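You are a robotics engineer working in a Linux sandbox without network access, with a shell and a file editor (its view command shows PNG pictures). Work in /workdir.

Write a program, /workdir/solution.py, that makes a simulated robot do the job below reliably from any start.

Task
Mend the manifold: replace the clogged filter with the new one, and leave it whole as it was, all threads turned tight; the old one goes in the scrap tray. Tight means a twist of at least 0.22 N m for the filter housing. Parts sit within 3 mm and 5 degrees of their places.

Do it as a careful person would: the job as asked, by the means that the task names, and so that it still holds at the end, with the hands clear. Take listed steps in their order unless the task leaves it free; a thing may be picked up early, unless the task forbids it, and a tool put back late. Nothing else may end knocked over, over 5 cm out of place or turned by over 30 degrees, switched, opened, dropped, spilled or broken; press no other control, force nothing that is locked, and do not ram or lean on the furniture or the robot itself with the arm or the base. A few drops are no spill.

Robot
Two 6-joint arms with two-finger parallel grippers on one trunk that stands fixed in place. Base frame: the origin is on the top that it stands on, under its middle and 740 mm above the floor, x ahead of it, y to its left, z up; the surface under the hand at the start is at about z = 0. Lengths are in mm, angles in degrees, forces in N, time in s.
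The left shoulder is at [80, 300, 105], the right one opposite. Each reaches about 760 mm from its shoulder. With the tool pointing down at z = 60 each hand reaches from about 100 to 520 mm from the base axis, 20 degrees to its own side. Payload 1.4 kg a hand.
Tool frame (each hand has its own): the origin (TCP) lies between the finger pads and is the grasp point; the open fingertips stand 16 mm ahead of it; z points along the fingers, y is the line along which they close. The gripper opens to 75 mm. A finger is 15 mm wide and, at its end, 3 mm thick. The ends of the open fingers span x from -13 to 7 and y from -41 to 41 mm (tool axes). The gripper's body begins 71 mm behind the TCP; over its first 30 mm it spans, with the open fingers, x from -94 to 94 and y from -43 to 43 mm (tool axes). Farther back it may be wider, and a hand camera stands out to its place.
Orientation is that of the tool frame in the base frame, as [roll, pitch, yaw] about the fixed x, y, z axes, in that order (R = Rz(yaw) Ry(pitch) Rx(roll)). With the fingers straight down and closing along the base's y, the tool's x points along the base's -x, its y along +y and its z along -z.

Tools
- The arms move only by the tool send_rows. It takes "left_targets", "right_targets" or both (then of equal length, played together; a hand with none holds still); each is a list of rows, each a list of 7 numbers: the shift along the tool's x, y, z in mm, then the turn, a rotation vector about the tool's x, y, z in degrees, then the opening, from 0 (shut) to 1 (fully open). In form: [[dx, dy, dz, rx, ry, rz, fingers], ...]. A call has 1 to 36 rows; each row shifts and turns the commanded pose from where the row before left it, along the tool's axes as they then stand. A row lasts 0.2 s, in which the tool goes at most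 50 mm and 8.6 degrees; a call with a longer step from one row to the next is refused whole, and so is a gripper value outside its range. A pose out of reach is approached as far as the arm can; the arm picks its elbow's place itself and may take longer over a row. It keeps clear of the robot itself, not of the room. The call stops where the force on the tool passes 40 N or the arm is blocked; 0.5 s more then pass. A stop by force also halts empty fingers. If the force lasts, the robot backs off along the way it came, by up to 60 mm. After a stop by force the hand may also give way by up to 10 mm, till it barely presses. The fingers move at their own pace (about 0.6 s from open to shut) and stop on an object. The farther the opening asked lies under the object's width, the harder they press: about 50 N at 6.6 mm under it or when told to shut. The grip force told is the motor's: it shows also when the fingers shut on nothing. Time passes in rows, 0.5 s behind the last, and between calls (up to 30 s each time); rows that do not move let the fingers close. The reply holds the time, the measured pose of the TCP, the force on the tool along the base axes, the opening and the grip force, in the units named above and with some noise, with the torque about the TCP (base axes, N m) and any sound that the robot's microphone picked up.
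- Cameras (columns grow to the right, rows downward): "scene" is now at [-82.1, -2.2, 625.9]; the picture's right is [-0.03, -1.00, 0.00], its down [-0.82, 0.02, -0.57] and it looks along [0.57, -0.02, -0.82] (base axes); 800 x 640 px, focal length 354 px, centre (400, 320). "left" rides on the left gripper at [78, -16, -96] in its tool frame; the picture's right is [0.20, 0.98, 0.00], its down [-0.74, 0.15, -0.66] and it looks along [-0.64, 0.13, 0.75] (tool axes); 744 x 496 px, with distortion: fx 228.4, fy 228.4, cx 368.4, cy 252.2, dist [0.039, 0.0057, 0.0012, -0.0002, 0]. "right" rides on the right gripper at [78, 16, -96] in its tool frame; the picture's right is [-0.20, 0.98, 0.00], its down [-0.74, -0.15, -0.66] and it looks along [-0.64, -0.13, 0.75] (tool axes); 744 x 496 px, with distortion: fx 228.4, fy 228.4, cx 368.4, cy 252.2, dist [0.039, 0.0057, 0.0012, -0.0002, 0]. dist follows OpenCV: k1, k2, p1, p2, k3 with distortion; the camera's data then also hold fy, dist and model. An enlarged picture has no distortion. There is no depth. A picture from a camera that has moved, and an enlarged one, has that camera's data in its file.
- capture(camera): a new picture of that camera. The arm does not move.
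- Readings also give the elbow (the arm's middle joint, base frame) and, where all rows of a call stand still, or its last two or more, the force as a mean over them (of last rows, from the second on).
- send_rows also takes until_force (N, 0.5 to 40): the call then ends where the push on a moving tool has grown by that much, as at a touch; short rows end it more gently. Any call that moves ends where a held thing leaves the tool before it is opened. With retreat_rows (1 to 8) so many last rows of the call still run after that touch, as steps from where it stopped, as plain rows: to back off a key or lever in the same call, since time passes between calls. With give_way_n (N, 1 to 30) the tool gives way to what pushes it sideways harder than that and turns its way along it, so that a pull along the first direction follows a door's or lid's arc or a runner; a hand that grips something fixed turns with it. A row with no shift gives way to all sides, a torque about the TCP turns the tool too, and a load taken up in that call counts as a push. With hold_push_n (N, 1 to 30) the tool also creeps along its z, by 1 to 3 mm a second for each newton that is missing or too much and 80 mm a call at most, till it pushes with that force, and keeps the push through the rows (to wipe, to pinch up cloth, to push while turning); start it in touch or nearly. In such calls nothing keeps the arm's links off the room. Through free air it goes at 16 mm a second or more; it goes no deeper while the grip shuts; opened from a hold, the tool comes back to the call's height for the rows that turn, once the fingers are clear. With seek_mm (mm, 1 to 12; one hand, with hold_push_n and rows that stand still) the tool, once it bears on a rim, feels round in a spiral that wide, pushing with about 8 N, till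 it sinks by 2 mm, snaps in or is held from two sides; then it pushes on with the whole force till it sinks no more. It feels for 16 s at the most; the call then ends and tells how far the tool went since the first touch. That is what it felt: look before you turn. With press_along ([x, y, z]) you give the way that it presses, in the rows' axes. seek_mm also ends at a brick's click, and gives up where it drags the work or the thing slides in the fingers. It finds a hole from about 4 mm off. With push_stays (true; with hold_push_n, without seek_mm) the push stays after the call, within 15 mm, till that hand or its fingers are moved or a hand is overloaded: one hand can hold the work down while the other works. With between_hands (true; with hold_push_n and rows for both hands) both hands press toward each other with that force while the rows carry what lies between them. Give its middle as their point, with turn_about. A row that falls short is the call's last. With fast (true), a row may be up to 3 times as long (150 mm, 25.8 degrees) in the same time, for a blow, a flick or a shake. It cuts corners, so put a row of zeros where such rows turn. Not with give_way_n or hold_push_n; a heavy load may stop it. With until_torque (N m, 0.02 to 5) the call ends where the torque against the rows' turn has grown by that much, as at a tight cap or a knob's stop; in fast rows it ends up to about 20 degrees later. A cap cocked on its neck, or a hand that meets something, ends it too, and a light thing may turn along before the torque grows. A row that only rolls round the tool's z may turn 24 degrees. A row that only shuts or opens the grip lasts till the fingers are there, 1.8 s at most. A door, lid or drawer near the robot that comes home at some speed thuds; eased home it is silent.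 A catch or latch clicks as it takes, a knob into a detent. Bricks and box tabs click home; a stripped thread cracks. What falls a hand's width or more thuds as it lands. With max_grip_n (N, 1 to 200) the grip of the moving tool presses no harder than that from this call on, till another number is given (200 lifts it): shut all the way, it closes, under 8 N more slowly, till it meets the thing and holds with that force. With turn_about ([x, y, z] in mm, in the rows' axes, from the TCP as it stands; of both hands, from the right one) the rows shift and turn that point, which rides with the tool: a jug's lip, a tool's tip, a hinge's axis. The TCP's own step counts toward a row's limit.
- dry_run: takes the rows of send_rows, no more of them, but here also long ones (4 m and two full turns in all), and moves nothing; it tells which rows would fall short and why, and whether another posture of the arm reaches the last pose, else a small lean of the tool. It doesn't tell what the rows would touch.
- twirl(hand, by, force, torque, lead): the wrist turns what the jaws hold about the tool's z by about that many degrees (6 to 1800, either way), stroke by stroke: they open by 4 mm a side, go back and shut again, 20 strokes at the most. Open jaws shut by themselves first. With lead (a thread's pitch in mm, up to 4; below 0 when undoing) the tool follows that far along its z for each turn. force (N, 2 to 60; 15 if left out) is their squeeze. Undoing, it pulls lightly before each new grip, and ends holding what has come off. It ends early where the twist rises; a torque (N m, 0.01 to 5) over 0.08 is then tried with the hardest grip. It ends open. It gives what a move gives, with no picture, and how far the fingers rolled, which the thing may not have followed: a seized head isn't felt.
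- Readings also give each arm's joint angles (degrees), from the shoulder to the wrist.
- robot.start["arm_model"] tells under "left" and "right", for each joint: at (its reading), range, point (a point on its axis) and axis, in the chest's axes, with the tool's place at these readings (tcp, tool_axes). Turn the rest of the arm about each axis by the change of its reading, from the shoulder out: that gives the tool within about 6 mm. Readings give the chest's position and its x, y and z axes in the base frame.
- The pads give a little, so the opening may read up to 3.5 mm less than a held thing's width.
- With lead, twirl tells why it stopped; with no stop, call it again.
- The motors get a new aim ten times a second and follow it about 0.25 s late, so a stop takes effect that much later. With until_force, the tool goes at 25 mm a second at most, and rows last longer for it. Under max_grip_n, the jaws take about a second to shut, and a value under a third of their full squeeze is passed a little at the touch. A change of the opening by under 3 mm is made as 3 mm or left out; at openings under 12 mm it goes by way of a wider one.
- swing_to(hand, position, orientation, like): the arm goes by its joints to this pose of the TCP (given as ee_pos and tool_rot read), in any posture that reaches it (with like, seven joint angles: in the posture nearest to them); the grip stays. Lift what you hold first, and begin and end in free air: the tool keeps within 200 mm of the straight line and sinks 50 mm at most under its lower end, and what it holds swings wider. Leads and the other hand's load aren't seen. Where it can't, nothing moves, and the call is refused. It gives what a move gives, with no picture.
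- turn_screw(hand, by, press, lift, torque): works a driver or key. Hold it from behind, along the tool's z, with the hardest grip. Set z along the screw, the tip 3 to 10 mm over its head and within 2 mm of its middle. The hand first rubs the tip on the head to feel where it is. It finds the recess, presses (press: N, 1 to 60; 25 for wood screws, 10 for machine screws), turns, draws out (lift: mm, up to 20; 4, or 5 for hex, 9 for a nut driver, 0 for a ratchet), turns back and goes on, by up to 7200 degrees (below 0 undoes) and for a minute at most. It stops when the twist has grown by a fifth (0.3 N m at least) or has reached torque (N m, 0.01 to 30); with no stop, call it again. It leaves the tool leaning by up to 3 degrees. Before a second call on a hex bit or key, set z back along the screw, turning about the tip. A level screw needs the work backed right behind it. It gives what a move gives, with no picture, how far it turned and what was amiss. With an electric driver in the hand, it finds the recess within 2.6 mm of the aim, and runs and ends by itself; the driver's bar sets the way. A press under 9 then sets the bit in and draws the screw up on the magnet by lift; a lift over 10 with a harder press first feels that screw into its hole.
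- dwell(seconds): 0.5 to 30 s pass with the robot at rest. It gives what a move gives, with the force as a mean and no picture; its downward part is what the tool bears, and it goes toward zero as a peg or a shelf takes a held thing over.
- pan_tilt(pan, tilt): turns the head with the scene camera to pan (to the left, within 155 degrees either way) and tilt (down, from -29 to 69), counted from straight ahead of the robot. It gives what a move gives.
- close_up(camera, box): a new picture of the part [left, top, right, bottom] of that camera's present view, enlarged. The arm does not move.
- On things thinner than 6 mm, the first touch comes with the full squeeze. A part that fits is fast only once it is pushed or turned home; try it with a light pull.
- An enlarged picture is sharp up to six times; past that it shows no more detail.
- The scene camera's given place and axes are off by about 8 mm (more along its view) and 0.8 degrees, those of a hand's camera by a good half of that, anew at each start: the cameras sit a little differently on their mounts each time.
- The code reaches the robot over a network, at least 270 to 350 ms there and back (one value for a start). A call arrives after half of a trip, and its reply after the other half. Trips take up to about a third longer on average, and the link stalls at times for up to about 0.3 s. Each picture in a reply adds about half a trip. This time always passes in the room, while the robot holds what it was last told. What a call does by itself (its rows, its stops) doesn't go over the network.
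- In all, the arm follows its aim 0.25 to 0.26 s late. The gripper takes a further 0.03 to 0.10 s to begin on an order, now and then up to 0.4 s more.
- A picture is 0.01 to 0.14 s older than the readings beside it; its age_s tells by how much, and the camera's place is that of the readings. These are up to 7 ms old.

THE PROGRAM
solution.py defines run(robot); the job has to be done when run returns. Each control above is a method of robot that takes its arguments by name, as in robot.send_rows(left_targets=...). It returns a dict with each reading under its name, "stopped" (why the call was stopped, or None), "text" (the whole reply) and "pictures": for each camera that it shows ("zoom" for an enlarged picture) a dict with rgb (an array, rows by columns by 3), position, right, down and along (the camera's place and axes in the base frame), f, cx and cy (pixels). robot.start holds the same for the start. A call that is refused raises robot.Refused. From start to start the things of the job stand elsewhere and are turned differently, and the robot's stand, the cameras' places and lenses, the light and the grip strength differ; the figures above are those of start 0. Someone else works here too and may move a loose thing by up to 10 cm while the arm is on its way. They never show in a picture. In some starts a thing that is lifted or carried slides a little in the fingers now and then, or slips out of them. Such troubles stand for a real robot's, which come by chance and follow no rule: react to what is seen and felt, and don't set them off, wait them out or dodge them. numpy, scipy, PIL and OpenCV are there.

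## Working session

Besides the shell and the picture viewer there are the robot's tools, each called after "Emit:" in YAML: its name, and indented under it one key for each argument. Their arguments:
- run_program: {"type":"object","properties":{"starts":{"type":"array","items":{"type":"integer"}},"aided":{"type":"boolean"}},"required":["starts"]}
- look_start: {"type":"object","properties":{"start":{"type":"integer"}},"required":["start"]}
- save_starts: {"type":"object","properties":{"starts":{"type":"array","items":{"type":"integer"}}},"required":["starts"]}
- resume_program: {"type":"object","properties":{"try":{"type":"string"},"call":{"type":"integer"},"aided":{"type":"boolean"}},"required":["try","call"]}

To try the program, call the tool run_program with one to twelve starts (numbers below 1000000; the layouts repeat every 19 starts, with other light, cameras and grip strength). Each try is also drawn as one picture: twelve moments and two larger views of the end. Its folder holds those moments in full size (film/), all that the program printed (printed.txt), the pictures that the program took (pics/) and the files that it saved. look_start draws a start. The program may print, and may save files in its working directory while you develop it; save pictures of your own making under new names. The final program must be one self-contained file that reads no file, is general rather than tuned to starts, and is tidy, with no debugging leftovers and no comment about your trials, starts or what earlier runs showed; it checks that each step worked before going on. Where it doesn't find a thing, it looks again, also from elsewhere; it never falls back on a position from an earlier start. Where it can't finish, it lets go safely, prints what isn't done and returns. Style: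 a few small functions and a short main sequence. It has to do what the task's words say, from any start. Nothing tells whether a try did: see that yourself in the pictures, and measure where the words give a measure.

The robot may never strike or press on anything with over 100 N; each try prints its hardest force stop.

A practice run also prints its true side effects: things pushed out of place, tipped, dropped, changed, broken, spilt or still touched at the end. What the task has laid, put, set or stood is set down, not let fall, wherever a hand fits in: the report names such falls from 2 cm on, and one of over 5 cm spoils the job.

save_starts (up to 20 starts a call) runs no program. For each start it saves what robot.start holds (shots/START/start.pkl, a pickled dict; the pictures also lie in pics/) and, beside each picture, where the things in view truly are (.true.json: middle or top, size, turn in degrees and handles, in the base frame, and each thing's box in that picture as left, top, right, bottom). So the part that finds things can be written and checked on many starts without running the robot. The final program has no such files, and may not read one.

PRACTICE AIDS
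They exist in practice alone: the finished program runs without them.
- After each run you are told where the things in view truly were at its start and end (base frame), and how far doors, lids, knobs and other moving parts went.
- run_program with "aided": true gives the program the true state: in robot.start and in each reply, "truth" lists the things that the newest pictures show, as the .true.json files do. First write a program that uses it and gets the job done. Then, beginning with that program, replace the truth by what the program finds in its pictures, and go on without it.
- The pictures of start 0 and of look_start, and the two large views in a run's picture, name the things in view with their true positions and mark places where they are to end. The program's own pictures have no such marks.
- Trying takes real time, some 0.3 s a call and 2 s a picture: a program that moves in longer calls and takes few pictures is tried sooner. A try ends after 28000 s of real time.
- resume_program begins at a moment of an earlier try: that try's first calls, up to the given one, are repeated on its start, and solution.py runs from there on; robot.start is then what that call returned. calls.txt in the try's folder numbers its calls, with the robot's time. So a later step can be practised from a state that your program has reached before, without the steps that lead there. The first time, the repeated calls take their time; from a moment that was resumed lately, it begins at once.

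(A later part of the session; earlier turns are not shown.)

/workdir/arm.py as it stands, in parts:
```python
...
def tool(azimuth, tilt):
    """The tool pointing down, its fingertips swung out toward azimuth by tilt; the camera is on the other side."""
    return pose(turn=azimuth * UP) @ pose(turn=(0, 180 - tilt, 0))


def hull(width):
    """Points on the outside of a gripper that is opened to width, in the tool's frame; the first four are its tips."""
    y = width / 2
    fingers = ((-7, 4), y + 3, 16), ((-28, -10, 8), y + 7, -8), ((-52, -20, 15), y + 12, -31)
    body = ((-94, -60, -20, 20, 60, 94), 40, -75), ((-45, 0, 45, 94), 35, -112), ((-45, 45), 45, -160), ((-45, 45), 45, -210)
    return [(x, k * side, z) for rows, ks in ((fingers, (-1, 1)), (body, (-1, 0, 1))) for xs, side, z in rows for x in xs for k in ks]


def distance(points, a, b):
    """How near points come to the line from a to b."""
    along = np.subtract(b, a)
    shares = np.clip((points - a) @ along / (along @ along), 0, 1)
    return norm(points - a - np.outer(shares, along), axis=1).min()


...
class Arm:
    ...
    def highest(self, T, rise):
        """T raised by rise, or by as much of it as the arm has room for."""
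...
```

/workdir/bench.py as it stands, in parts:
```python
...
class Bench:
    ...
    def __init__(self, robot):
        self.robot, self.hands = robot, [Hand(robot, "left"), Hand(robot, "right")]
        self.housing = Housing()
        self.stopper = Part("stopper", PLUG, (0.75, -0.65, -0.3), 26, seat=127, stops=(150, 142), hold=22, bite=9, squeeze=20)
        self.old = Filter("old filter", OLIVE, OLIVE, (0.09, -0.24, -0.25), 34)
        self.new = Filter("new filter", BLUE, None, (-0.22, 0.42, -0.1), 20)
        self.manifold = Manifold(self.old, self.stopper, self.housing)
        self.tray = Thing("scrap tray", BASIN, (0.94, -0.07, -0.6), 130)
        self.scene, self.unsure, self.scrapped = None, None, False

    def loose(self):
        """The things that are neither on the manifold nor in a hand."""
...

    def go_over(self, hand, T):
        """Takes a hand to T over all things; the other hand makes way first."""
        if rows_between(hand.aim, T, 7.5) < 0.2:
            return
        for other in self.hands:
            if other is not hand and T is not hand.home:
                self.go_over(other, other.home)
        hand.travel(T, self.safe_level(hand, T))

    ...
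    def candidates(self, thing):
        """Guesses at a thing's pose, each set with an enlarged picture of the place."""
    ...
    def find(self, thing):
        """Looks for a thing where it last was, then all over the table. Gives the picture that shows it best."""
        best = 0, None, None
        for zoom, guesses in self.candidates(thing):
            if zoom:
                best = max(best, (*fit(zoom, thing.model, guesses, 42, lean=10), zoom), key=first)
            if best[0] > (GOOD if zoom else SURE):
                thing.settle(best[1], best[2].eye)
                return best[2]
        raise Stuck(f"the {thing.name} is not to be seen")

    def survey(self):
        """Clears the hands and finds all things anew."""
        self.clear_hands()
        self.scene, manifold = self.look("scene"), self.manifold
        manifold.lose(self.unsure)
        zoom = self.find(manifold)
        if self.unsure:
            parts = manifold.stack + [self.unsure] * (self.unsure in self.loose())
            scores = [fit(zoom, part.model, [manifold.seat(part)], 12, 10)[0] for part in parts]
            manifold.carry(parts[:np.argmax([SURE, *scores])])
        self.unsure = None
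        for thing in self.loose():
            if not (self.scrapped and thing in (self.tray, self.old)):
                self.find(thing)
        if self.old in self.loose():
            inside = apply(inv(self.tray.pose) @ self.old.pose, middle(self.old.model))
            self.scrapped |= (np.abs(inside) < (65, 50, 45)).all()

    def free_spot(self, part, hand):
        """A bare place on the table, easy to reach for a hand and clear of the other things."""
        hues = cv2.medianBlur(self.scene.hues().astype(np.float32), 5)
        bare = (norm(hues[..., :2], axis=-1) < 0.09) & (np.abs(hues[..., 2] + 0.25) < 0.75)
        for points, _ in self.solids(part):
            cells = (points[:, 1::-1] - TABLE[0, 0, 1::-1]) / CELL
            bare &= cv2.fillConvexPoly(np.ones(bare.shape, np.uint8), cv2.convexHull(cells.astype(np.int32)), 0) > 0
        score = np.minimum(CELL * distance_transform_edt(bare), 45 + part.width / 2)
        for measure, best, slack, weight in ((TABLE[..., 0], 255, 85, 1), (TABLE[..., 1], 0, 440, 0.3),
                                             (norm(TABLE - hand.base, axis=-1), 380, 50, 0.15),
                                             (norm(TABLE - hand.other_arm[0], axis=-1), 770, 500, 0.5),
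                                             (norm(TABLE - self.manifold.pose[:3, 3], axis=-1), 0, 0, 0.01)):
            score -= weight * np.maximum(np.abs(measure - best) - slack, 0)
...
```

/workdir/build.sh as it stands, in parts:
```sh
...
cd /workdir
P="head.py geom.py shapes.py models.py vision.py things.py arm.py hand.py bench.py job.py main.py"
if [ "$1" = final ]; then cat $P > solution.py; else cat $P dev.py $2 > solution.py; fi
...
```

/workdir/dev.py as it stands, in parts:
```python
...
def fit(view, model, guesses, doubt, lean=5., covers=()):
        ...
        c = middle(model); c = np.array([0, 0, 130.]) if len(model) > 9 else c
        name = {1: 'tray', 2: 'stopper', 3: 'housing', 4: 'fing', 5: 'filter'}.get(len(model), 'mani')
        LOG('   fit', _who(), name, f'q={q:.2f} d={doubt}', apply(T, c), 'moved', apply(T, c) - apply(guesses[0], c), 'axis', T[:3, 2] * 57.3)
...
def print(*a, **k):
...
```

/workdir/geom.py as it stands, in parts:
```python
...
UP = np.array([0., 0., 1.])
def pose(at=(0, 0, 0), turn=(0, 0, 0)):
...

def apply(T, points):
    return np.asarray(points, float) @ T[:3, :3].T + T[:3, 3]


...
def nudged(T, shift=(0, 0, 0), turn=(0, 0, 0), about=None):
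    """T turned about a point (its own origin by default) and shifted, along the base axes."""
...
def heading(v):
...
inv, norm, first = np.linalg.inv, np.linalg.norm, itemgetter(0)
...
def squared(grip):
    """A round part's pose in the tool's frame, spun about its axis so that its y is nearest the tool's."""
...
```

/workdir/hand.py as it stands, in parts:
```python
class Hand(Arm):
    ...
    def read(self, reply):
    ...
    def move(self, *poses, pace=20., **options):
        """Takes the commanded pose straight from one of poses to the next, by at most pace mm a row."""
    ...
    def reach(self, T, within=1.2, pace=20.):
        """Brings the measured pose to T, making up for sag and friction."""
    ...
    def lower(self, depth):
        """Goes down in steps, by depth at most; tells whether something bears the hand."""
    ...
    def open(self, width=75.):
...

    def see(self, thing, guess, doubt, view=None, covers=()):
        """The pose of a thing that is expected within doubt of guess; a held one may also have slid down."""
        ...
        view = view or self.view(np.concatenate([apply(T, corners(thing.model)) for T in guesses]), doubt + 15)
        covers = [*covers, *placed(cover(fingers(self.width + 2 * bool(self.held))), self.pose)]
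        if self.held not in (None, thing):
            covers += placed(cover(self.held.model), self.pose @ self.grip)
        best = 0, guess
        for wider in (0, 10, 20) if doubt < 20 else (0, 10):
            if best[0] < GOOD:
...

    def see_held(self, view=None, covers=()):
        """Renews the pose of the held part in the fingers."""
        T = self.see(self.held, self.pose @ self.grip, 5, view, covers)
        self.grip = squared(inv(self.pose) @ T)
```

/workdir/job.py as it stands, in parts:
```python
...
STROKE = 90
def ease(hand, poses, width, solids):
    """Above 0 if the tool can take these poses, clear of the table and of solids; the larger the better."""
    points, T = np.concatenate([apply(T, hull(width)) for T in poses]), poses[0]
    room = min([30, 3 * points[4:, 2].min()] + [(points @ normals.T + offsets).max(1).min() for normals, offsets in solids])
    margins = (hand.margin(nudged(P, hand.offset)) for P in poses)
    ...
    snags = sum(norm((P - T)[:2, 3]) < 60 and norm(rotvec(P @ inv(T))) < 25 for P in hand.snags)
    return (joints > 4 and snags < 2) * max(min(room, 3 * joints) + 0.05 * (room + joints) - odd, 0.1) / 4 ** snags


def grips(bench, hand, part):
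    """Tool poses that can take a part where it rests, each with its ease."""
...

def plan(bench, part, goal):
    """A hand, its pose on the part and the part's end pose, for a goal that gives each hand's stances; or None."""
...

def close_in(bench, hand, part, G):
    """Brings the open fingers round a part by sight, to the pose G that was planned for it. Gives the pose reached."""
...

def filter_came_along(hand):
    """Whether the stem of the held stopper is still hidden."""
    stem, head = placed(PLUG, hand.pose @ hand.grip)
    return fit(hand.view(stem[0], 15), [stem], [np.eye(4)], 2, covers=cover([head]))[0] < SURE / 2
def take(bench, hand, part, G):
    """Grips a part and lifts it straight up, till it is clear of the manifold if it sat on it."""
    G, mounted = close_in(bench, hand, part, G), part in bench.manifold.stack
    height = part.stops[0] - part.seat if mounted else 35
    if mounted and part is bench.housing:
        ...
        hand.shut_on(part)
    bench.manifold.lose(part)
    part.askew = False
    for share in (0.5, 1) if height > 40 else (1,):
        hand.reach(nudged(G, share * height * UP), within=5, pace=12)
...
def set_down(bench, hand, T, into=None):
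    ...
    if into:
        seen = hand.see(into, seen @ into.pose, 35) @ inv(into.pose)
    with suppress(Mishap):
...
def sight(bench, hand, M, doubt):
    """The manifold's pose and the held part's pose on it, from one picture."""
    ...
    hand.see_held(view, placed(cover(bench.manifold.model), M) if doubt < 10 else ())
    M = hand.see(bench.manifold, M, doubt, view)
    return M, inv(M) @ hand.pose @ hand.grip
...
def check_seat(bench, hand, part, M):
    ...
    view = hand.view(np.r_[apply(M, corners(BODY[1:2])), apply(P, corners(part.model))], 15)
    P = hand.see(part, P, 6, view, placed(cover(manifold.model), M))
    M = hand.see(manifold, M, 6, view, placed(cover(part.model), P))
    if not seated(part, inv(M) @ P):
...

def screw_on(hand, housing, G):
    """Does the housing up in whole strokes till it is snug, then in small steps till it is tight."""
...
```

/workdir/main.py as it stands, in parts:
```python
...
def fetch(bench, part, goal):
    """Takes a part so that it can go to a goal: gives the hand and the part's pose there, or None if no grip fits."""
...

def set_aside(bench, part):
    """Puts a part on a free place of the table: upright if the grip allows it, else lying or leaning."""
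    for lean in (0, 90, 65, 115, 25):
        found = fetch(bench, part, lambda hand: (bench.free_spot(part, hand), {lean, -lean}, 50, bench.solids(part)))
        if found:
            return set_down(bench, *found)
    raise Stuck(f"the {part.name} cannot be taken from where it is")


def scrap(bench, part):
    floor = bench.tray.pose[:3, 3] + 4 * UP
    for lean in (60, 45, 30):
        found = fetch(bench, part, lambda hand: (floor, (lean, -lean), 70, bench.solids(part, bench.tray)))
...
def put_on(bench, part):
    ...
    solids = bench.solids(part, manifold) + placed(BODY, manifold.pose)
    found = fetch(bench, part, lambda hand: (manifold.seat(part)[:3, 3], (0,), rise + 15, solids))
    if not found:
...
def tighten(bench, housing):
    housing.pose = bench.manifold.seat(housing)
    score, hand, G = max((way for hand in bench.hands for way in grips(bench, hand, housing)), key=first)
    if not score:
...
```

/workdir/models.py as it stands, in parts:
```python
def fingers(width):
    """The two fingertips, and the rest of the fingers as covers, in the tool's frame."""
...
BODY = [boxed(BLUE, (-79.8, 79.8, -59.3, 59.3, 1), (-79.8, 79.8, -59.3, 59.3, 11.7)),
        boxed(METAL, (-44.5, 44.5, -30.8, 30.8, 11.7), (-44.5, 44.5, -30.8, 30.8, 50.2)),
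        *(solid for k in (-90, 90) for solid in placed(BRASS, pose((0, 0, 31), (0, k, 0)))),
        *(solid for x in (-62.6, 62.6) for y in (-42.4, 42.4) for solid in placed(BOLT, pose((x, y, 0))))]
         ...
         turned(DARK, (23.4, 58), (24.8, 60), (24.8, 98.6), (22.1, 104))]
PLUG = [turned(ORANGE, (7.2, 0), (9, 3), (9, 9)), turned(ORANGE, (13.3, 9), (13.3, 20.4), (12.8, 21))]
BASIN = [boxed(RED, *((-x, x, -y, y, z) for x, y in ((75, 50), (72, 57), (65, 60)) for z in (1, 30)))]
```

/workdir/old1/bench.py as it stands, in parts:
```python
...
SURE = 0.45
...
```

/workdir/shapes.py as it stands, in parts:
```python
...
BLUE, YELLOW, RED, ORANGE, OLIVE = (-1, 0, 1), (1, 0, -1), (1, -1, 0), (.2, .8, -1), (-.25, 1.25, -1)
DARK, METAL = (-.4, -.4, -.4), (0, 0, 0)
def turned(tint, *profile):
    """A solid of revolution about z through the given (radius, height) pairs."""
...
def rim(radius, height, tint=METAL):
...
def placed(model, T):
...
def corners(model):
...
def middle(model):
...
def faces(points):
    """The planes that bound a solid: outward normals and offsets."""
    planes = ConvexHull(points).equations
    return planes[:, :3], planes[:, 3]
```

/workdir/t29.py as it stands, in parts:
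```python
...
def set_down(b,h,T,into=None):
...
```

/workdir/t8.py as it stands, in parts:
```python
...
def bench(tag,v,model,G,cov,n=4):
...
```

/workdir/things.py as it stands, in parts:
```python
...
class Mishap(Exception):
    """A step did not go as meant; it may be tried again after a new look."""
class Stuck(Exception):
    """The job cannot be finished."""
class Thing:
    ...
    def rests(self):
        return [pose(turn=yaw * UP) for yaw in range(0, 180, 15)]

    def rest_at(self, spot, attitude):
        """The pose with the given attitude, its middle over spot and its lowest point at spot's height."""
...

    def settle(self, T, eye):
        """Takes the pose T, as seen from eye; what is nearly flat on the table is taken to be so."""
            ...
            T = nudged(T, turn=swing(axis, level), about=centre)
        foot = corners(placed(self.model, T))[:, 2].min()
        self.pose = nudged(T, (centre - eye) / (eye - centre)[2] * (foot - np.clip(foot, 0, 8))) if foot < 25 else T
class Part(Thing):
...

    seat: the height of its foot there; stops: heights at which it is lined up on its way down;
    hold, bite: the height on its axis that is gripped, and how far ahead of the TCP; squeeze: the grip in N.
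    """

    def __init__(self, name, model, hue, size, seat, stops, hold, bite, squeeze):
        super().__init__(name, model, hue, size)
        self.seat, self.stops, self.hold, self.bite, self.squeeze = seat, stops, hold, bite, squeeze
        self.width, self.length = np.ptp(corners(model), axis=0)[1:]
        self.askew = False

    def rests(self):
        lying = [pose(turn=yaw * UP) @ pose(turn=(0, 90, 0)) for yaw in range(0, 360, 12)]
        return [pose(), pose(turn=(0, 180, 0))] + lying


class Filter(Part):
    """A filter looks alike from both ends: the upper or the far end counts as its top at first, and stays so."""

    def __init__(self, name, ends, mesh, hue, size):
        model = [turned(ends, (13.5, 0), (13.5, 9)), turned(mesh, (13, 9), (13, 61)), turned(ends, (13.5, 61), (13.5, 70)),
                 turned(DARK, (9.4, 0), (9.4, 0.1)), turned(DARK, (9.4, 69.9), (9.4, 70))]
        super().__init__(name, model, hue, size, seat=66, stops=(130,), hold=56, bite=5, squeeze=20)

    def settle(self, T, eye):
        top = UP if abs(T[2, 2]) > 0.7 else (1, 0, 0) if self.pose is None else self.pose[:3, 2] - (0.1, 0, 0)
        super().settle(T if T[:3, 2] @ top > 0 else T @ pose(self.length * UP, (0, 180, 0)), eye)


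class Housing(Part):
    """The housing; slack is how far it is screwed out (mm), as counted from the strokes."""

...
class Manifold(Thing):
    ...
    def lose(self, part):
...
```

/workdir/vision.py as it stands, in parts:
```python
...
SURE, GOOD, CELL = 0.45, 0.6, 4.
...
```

```bash
cd /workdir && cat > sub.py <<'EOF'
def sub(f,a,b):
    s=open(f).read()
    if s.count(a)!=1: return print('FAILED',f,s.count(a),a[:70])
    open(f,'w').write(s.replace(a,b))
def between(f,a,b,new):
    s=open(f).read(); i=s.find(a); j=s.find(b,i) if b else len(s)
    if i<0 or j<0: return print('FAILED',f,i,j,a[:50])
    open(f,'w').write(s[:i]+new+s[j:])
EOF
cat >> shapes.py <<'EOF'
def walls(model):
    return [faces(points) for points, _ in model]


def clearance(points, solids):
    """About how near points come to solids that are given by their walls; below 0 inside."""
    return min([np.inf] + [(points @ normals.T + offsets).max(-1).min() for normals, offsets in solids])
EOF
python3 - <<'EOF'
from sub import *
sub('shapes.py','planes[:, 3]\ndef walls','planes[:, 3]\n\n\ndef walls')
sub('models.py','''(13.3, 20.4), (12.8, 21))]''','''(13.3, 20.4), (12.8, 21)),
        rim(7.2, 0), rim(13.2, 9), rim(13, 20.9)]''')
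sub('things.py','''turned(DARK, (9.4, 0), (9.4, 0.1)), turned(DARK, (9.4, 69.9), (9.4, 70))]''','''rim(9.4, 0, DARK), rim(9.4, 69.9, DARK)]''')
between('things.py','''    seat: the height of its foot''','''class Filter''','''    seat: the height of its foot there; stops: heights at which it is lined up on its way down;
    hold, bite: the height on its axis that is gripped, and how far ahead of the TCP; squeeze: the grip in N;
    leans: the angles from upright at which it may be let go on the table, the best first.
    """
    leans = 0, 90

    def __init__(self, name, model, hue, size, seat, stops, hold, bite, squeeze):
        super().__init__(name, model, hue, size)
        self.seat, self.stops, self.hold, self.bite, self.squeeze = seat, stops, hold, bite, squeeze
        self.width, self.length = np.ptp(corners(model), axis=0)[1:]
        self.askew = False

    def rests(self):
        return [pose()] + [attitude(azimuth, 90) for azimuth in range(0, 360, 12)]

    def upright(self):
        return self.pose[2, 2] > 0.9


class Stopper(Part):
    leans = 0, 15, 56, 90, 105

    def __init__(self):
        super().__init__("stopper", PLUG, (0.75, -0.65, -0.3), 26, seat=127, stops=(150, 142), hold=22, bite=9, squeeze=20)

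    def rests(self):
        return [pose(), attitude(0, 180)] + [attitude(azimuth, lean) for lean in (56, 90) for azimuth in range(0, 360, 24)]


''')
between('things.py','    def rest_at(','    def settle','''    def foot(self, T):
        """With the thing at T, the point under its middle and as low as its lowest."""
        return np.array([*apply(T, middle(self.model))[:2], corners(placed(self.model, T))[:, 2].min()])

    def rest_at(self, spot, T):
        return nudged(T, spot - self.foot(T))

''')
sub('things.py','foot = corners(placed(self.model, T))[:, 2].min()','foot = self.foot(T)[2]')
sub('things.py','[pose(turn=yaw * UP) for yaw in range(0, 180, 15)]','[attitude(azimuth, 0) for azimuth in range(0, 180, 15)]')
sub('geom.py','''def apply(''','''def attitude(azimuth, lean):
    """The turn that leans z toward azimuth."""
    return pose(turn=azimuth * UP) @ pose(turn=(0, lean, 0))


def apply(''')
sub('arm.py','return pose(turn=azimuth * UP) @ pose(turn=(0, 180 - tilt, 0))','return attitude(azimuth, 180 - tilt)')
between('arm.py','def hull(','def distance','''def hull(width):
    """Points in the tool's frame that have to stay clear: the four fingertip corners at an opening of width,
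    the rest of the gripper, and the camera's line of sight."""
    y = width / 2
    jaws = ((-7, 4), y + 3, 16), ((-28, -10, 8), y + 7, -8), ((-52, -20, 15), y + 12, -31)
    body = ((-94, -60, -20, 20, 60, 94), 40, -75), ((-45, 0, 45, 94), 35, -112), ((-45, 45), 45, -160), ((-45, 45), 45, -210)
    return [(x, k * side, z) for rows, ks in ((jaws, (-1, 1)), (body, (-1, 0, 1))) for xs, side, z in rows
            for x in xs for k in ks] + [(26, 0, -28), (48, 0, -56)]


''')
between('hand.py','    def see(self','        covers = [*covers','''    def see(self, thing, guesses, doubt, view=None, covers=()):
        """The pose of a thing that is expected within doubt of one of guesses, or failing that a little farther off."""
        view = view or self.view(np.concatenate([apply(T, corners(thing.model)) for T in guesses]), doubt + 15)
''')
sub('hand.py','best = 0, guess\n','best = 0, None\n')
sub('hand.py','''        """Renews the pose of the held part in the fingers."""
        T = self.see(self.held, self.pose @ self.grip, 5, view, covers)''','''        """Renews the pose of the held part in the fingers, where it may have slid down."""
        T = self.see(self.held, [nudged(self.pose @ self.grip, -slid * UP) for slid in range(0, 45, 11)], 5, view, covers)''')
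sub('job.py','hand.see(into, seen @ into.pose, 35)','hand.see(into, [seen @ into.pose], 35)')
sub('job.py','hand.see(bench.manifold, M, doubt, view)','hand.see(bench.manifold, [M], doubt, view)')
sub('job.py','hand.see(part, P, 6,','hand.see(part, [P], 6,')
sub('job.py','hand.see(manifold, M, 6,','hand.see(manifold, [M], 6,')
between('bench.py','        self.housing = Housing()','        self.old =','        self.housing, self.stopper = Housing(), Stopper()\n')
sub('bench.py','''    def go_over(''','''    def in_tray(self, part):
        return (np.abs(apply(inv(self.tray.pose) @ part.pose, middle(part.model))) < (65, 50, 45)).all()

    def go_over(''')
between('bench.py','''        best = 0, None, None
''','''    def survey''','''        best, taken = (0, None, None), [] if thing is self.manifold else walls(placed(self.manifold.model, self.manifold.pose))
        for zoom, guesses in self.candidates(thing):
            if zoom:
                quality, T = fit(zoom, thing.model, guesses, 42, lean=10)
                best = max(best, (quality * (clearance(apply(T, middle(thing.model)), taken) > 4), T, zoom), key=first)
            if best[0] > (GOOD if zoom else SURE):
                thing.settle(best[1], best[2].eye)
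                return best[2]
        raise Stuck(f"the {thing.name} is not to be seen")

''')
between('bench.py','''            if not (self.scrapped and''','''    def free_spot''','''            if not (self.scrapped and thing is self.old):
                self.find(thing)
        self.scrapped |= self.old in self.loose() and self.in_tray(self.old)

''')
sub('job.py','''room = min([30, 3 * points[4:, 2].min()] + [(points @ normals.T + offsets).max(1).min() for normals, offsets in solids])''','''room = min(30, 3 * points[4:, 2].min(), clearance(points, solids))''')
sub('job.py','snags < 2','snags < 3')
between('job.py','def grips(','def plan(','''def grips(bench, hand, part, above=0):
    """Tool poses that can take a part where it rests, or that are so far above these, each with its ease."""
    mounted, axis = part in bench.manifold.stack, part.pose[:3, 2]
    ways = [(azimuth, 30) for azimuth in range(0, 360, 10)] if abs(axis[2]) > 0.7 else [
        (heading(axis) + end, tilt) for end in (0, 180) for tilt in (38, 30, 15, 0, -15, -30, -38)]
    at = apply(part.pose, (part.hold if part.upright() else min(part.hold, part.length - 6)) * UP)
    solids = walls(bench.solids(bench.manifold) + placed(BODY, bench.manifold.pose) if mounted else
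                   bench.solids(part, bench.in_tray(part) and bench.tray))
    for way in ways:
        G = pose(at) @ tool(*way) @ pose((2, 0, -part.bite))
        G = nudged(G, (above + max(0, part.foot(part.pose)[2] + 3.5 - apply(G, hull(0))[:4, 2].min())) * UP)
        poses = [G, nudged(G, (part.stops[0] - part.seat + 15 if mounted else 60) * UP)]
        if mounted and part is bench.housing:
            poses += [nudged(G, 30 * UP, k * STROKE / 2 * UP) for k in (-1, 1)]
        yield ease(hand, poses, part.width + 26, solids), hand, G


def stances(hand, part, grip, spot, leans, rise, solids):
    """Poses at spot, leaning by one of leans, that a hand can give a part with this grip, each with its ease.

    For a part that lies on the table it counts most that its top points to the arm, so that it can be stood up.
    """
    solids, inward = walls(solids), (hand.base - spot) / norm(hand.base - spot)
    for lean in leans:
        for azimuth in range(0, 360, 8):
            T = part.rest_at(spot, attitude(azimuth, lean))
            score = ease(hand, [T @ inv(grip), nudged(T @ inv(grip), rise * UP)], part.width + 16, solids)
            yield score + (score > 6 and abs(lean) == 90) * 80 * min(1 + T[:3, 2] @ inward, 1.2), T


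def best_grip(bench, part, above=0):
    score, hand, G = max((way for hand in bench.hands for way in grips(bench, hand, part, above)), key=first)
    if not score:
        raise Stuck(f"the {part.name} is out of reach")
    return hand, G


''')
between('job.py','def close_in(','def filter_came','''def check_rest(hand, part):
    """Looks from close by whether a loose part rests the way that the head saw it."""
    guess = nudged(part.pose, hand.offset)
    T = hand.see(part, [guess] + [part.rest_at(part.foot(guess), rest) for rest in part.rests()], 35)
    if T[:3, 2] @ guess[:3, 2] < 0.9:
        part.pose = part.rest_at(part.foot(part.pose), T)
        raise Mishap(f"the {part.name} rests otherwise than it seemed")


def close_in(bench, hand, part, G):
    """Brings the open fingers round a part by sight, to the pose G that was planned for it. Gives the pose reached."""
    mounted = part in bench.manifold.stack
    thing = bench.manifold if mounted else part
    relative, T = inv(thing.pose) @ G, nudged(thing.pose, hand.offset)
    over = max(corners(placed(part.model, part.pose))[:, 2].max() + 48 - G[2, 3], 26)
    bench.go_over(hand, hand.highest(T @ relative, over))
    hand.open(part.width + 30)
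    if thing is bench.stopper:
        check_rest(hand, part)
    for rise, doubt in ((over - 26, 35), (0, 12), (0, 6)):
        T = hand.see(thing, [T], doubt)
        hand.reach(nudged(T @ relative, rise * UP), within=1.2 + doubt // 10)
    if mounted:
        hand.offset = apply(T, 130 * UP) - apply(thing.pose, 130 * UP)
    hand.grip = squared(inv(hand.pose) @ T @ inv(thing.pose) @ part.pose)
    return T @ relative


def drag(bench, part):
    """Draws a part that no grip fits into the open, with the fingertips astride its top."""
    hand, G = best_grip(bench, part, above=part.width + 3)
    solids, centre = walls(bench.solids(part)), apply(part.pose, middle(part.model))
    shift = max((50 * attitude(azimuth, 90)[:3, 2] for azimuth in range(0, 360, 15)),
                key=lambda shift: clearance(centre + shift / 2, solids) + clearance(centre + shift, solids))
    close_in(bench, hand, part, G)
    hand.open(0.6 * part.width)
    if hand.lower(30):
        hand.move(nudged(hand.aim, -7 * UP), nudged(hand.aim, shift - 7 * UP), pace=4)
    hand.rise(50)


''')
sub('job.py','stem, head = placed(PLUG, hand.pose @ hand.grip)','stem, head = placed(PLUG[:2], hand.pose @ hand.grip)')
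sub('job.py','''    G, mounted = close_in(bench, hand, part, G), part in bench.manifold.stack
''','''    hand.snags.append(G)
    G, mounted = close_in(bench, hand, part, G), part in bench.manifold.stack
''')
sub('job.py','''    bench.manifold.lose(part)
    part.askew = False
    for share''','''    hand.snags.pop()
    bench.manifold.lose(part)
    part.askew = False
    for share''')
between('main.py','def set_aside','def scrap','''def set_aside(bench, part):
    """Puts a part on a free place of the table, as nearly upright as a grip allows."""
    for lean in part.leans:
        found = fetch(bench, part, lambda hand: (bench.free_spot(part, hand), {lean, -lean}, 50, bench.solids(part)))
        if found:
            return set_down(bench, *found)
    if part not in bench.loose():
        raise Stuck(f"there is no way to set the {part.name} aside")
    drag(bench, part)


''')
sub('main.py','''    found = fetch(bench, part, lambda hand: (manifold.seat''','''    found = part.upright() and fetch(bench, part, lambda hand: (manifold.seat''')
between('main.py','''    score, hand, G = max(''','''    screw_on(''','''    hand, planned = best_grip(bench, housing)
    G = close_in(bench, hand, housing, planned)
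''')
sub('dev.py',"{1: 'tray', 2: 'stopper', 3: 'housing', 4: 'fing', 5: 'filter'}.get(len(model), 'mani')","{1: 'tray', 3: 'housing', 4: 'fing', 5: 'stopper' if model[0][1] == ORANGE else 'filter'}.get(len(model), 'mani')")
EOF
python3 t29.py | grep -v travel | sed -E 's/ +/ /g; s/\. / /g; s/\.\]/]/g'
```

```text
case 0 stopper 323 -127 90 75
 drag r [ 323 -129 50] az42 t30 m18 [ 43 -25 0]
 take stopper l [ 369 -141 19] az-50 t38 m16 short 0
 down stopper [326 42 2] lean 15 [326 42 25] az-96 t37 m17
 take stopper l [318 40 29] az45 t30 m28 short 0
 on stopper [257 -87 156] az-1 t30 m27
case 1 housing 93 -163 90 172
 STUCK the housing is out of reach
case 4 stopper 360 -50 180 0
 take stopper r [355 -54 19] az0 t30 m24 short 0
 down stopper [ 336 -126 18] lean 105 [ 336 -123 24] az59 t45 m11
 take stopper r [ 336 -114 22] az58 t0 m32 short 0
 down stopper [ 332 -124 6] lean 56 [ 335 -119 21] az31 t34 m11
 take stopper l [ 340 -107 21] az-61 t30 m18 short 0
 down stopper [ 220 -108 0] lean 0 [ 218 -109 24] az89 t26 m11
 take stopper l [ 216 -103 29] az19 t30 m28 short 0
 on stopper [266 39 156] az4 t30 m38
case 5 stopper 315 60 90 28
 drag r [313 59 50] az-27 t30 m39 [ 13 -48 0]
 take stopper l [330 13 22] az75 t0 m26 short 0
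 down stopper [326 -63 6] lean 56 [327 -69 21] az-26 t34 m40
 take stopper r [329 -78 23] az61 t30 m17 short 0
 down stopper [328 -72 0] lean 0 [325 -77 22] az16 t26 m20
 take stopper r [325 -77 29] az20 t30 m17 short 0
 on stopper [152 -70 156] az4 t30 m24
case 7 stopper 386 20 56 131
 take stopper l [381 26 23] az-8 t15 m34 short 0
 down stopper [312 16 0] lean 0 [313 20 23] az-60 t41 m18
 take stopper r [310 10 29] az19 t30 m30 short 0
 on stopper [185 24 156] az3 t30 m38
case 10 housing 441 238 90 -82
 drag l [444 220 76] az-70 t38 m29 [43 25 0]
 take housing l [487 245 24] az-75 t15 m27 short 0
 down housing [ 168 -120 25] lean 90 [227 -82 24] az98 t15 m19
 take housing r [227 -82 24] az-20 t15 m16 short 0
 down housing [148 116 25] lean 90 [207 78 24] az-101 t15 m17
 take housing l [207 78 24] az24 t15 m14 short 0
 down housing [ 168 -120 25] lean 90 [227 -82 24] az98 t15 m19
 take housing r [227 -82 24] az-20 t15 m16 short 0
 down housing [148 116 25] lean 90 [207 78 24] az-101 t15 m17
 take housing l [207 78 24] az24 t15 m14 short 0
 down housing [ 168 -120 25] lean 90 [227 -82 24] az98 t15 m19
```

```bash
cd /workdir && ls && wc -l head.py geom.py shapes.py models.py vision.py things.py arm.py hand.py bench.py job.py main.py dev.py inj.py
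```

```text
__pycache__
arm.py
bench.py
build.sh
data
dev.py
dev0.py
e1.py
e10.py
e11.py
e2.py
e3.py
e4.py
e5.py
e6.py
e7.py
e8.py
e9.py
geom.py
hand.py
head.py
inj.py
job.py
kin.py
lg.sh
main.py
mis.sh
models.py
mont.py
off.py
old1
old2
old3
ov.py
ov2.py
ov3.py
pics
plot.py
res.sh
runs
shapes.py
shots
show_truth.py
solution.py
start0
sub.py
sum18.sh
sum25.py
t1.py
t10.py
t11.py
t12.py
t13.py
t14.py
t15.py
t16.py
t17.py
t18.py
t19.py
t2.py
t20.py
t21.py
t22.py
t23.py
t24.py
t25.py
t26.py
t27.py
t28.py
t29.py
t3.py
t4.py
t5.py
t6.py
t7.py
t8.py
t9.py
things.py
tm.py
tmp
vision.py
   10 head.py
   53 geom.py
   54 shapes.py
   20 models.py
  174 vision.py
  113 things.py
  110 arm.py
  141 hand.py
  139 bench.py
  268 job.py
  115 main.py
   86 dev.py
   28 inj.py
 1311 total
```

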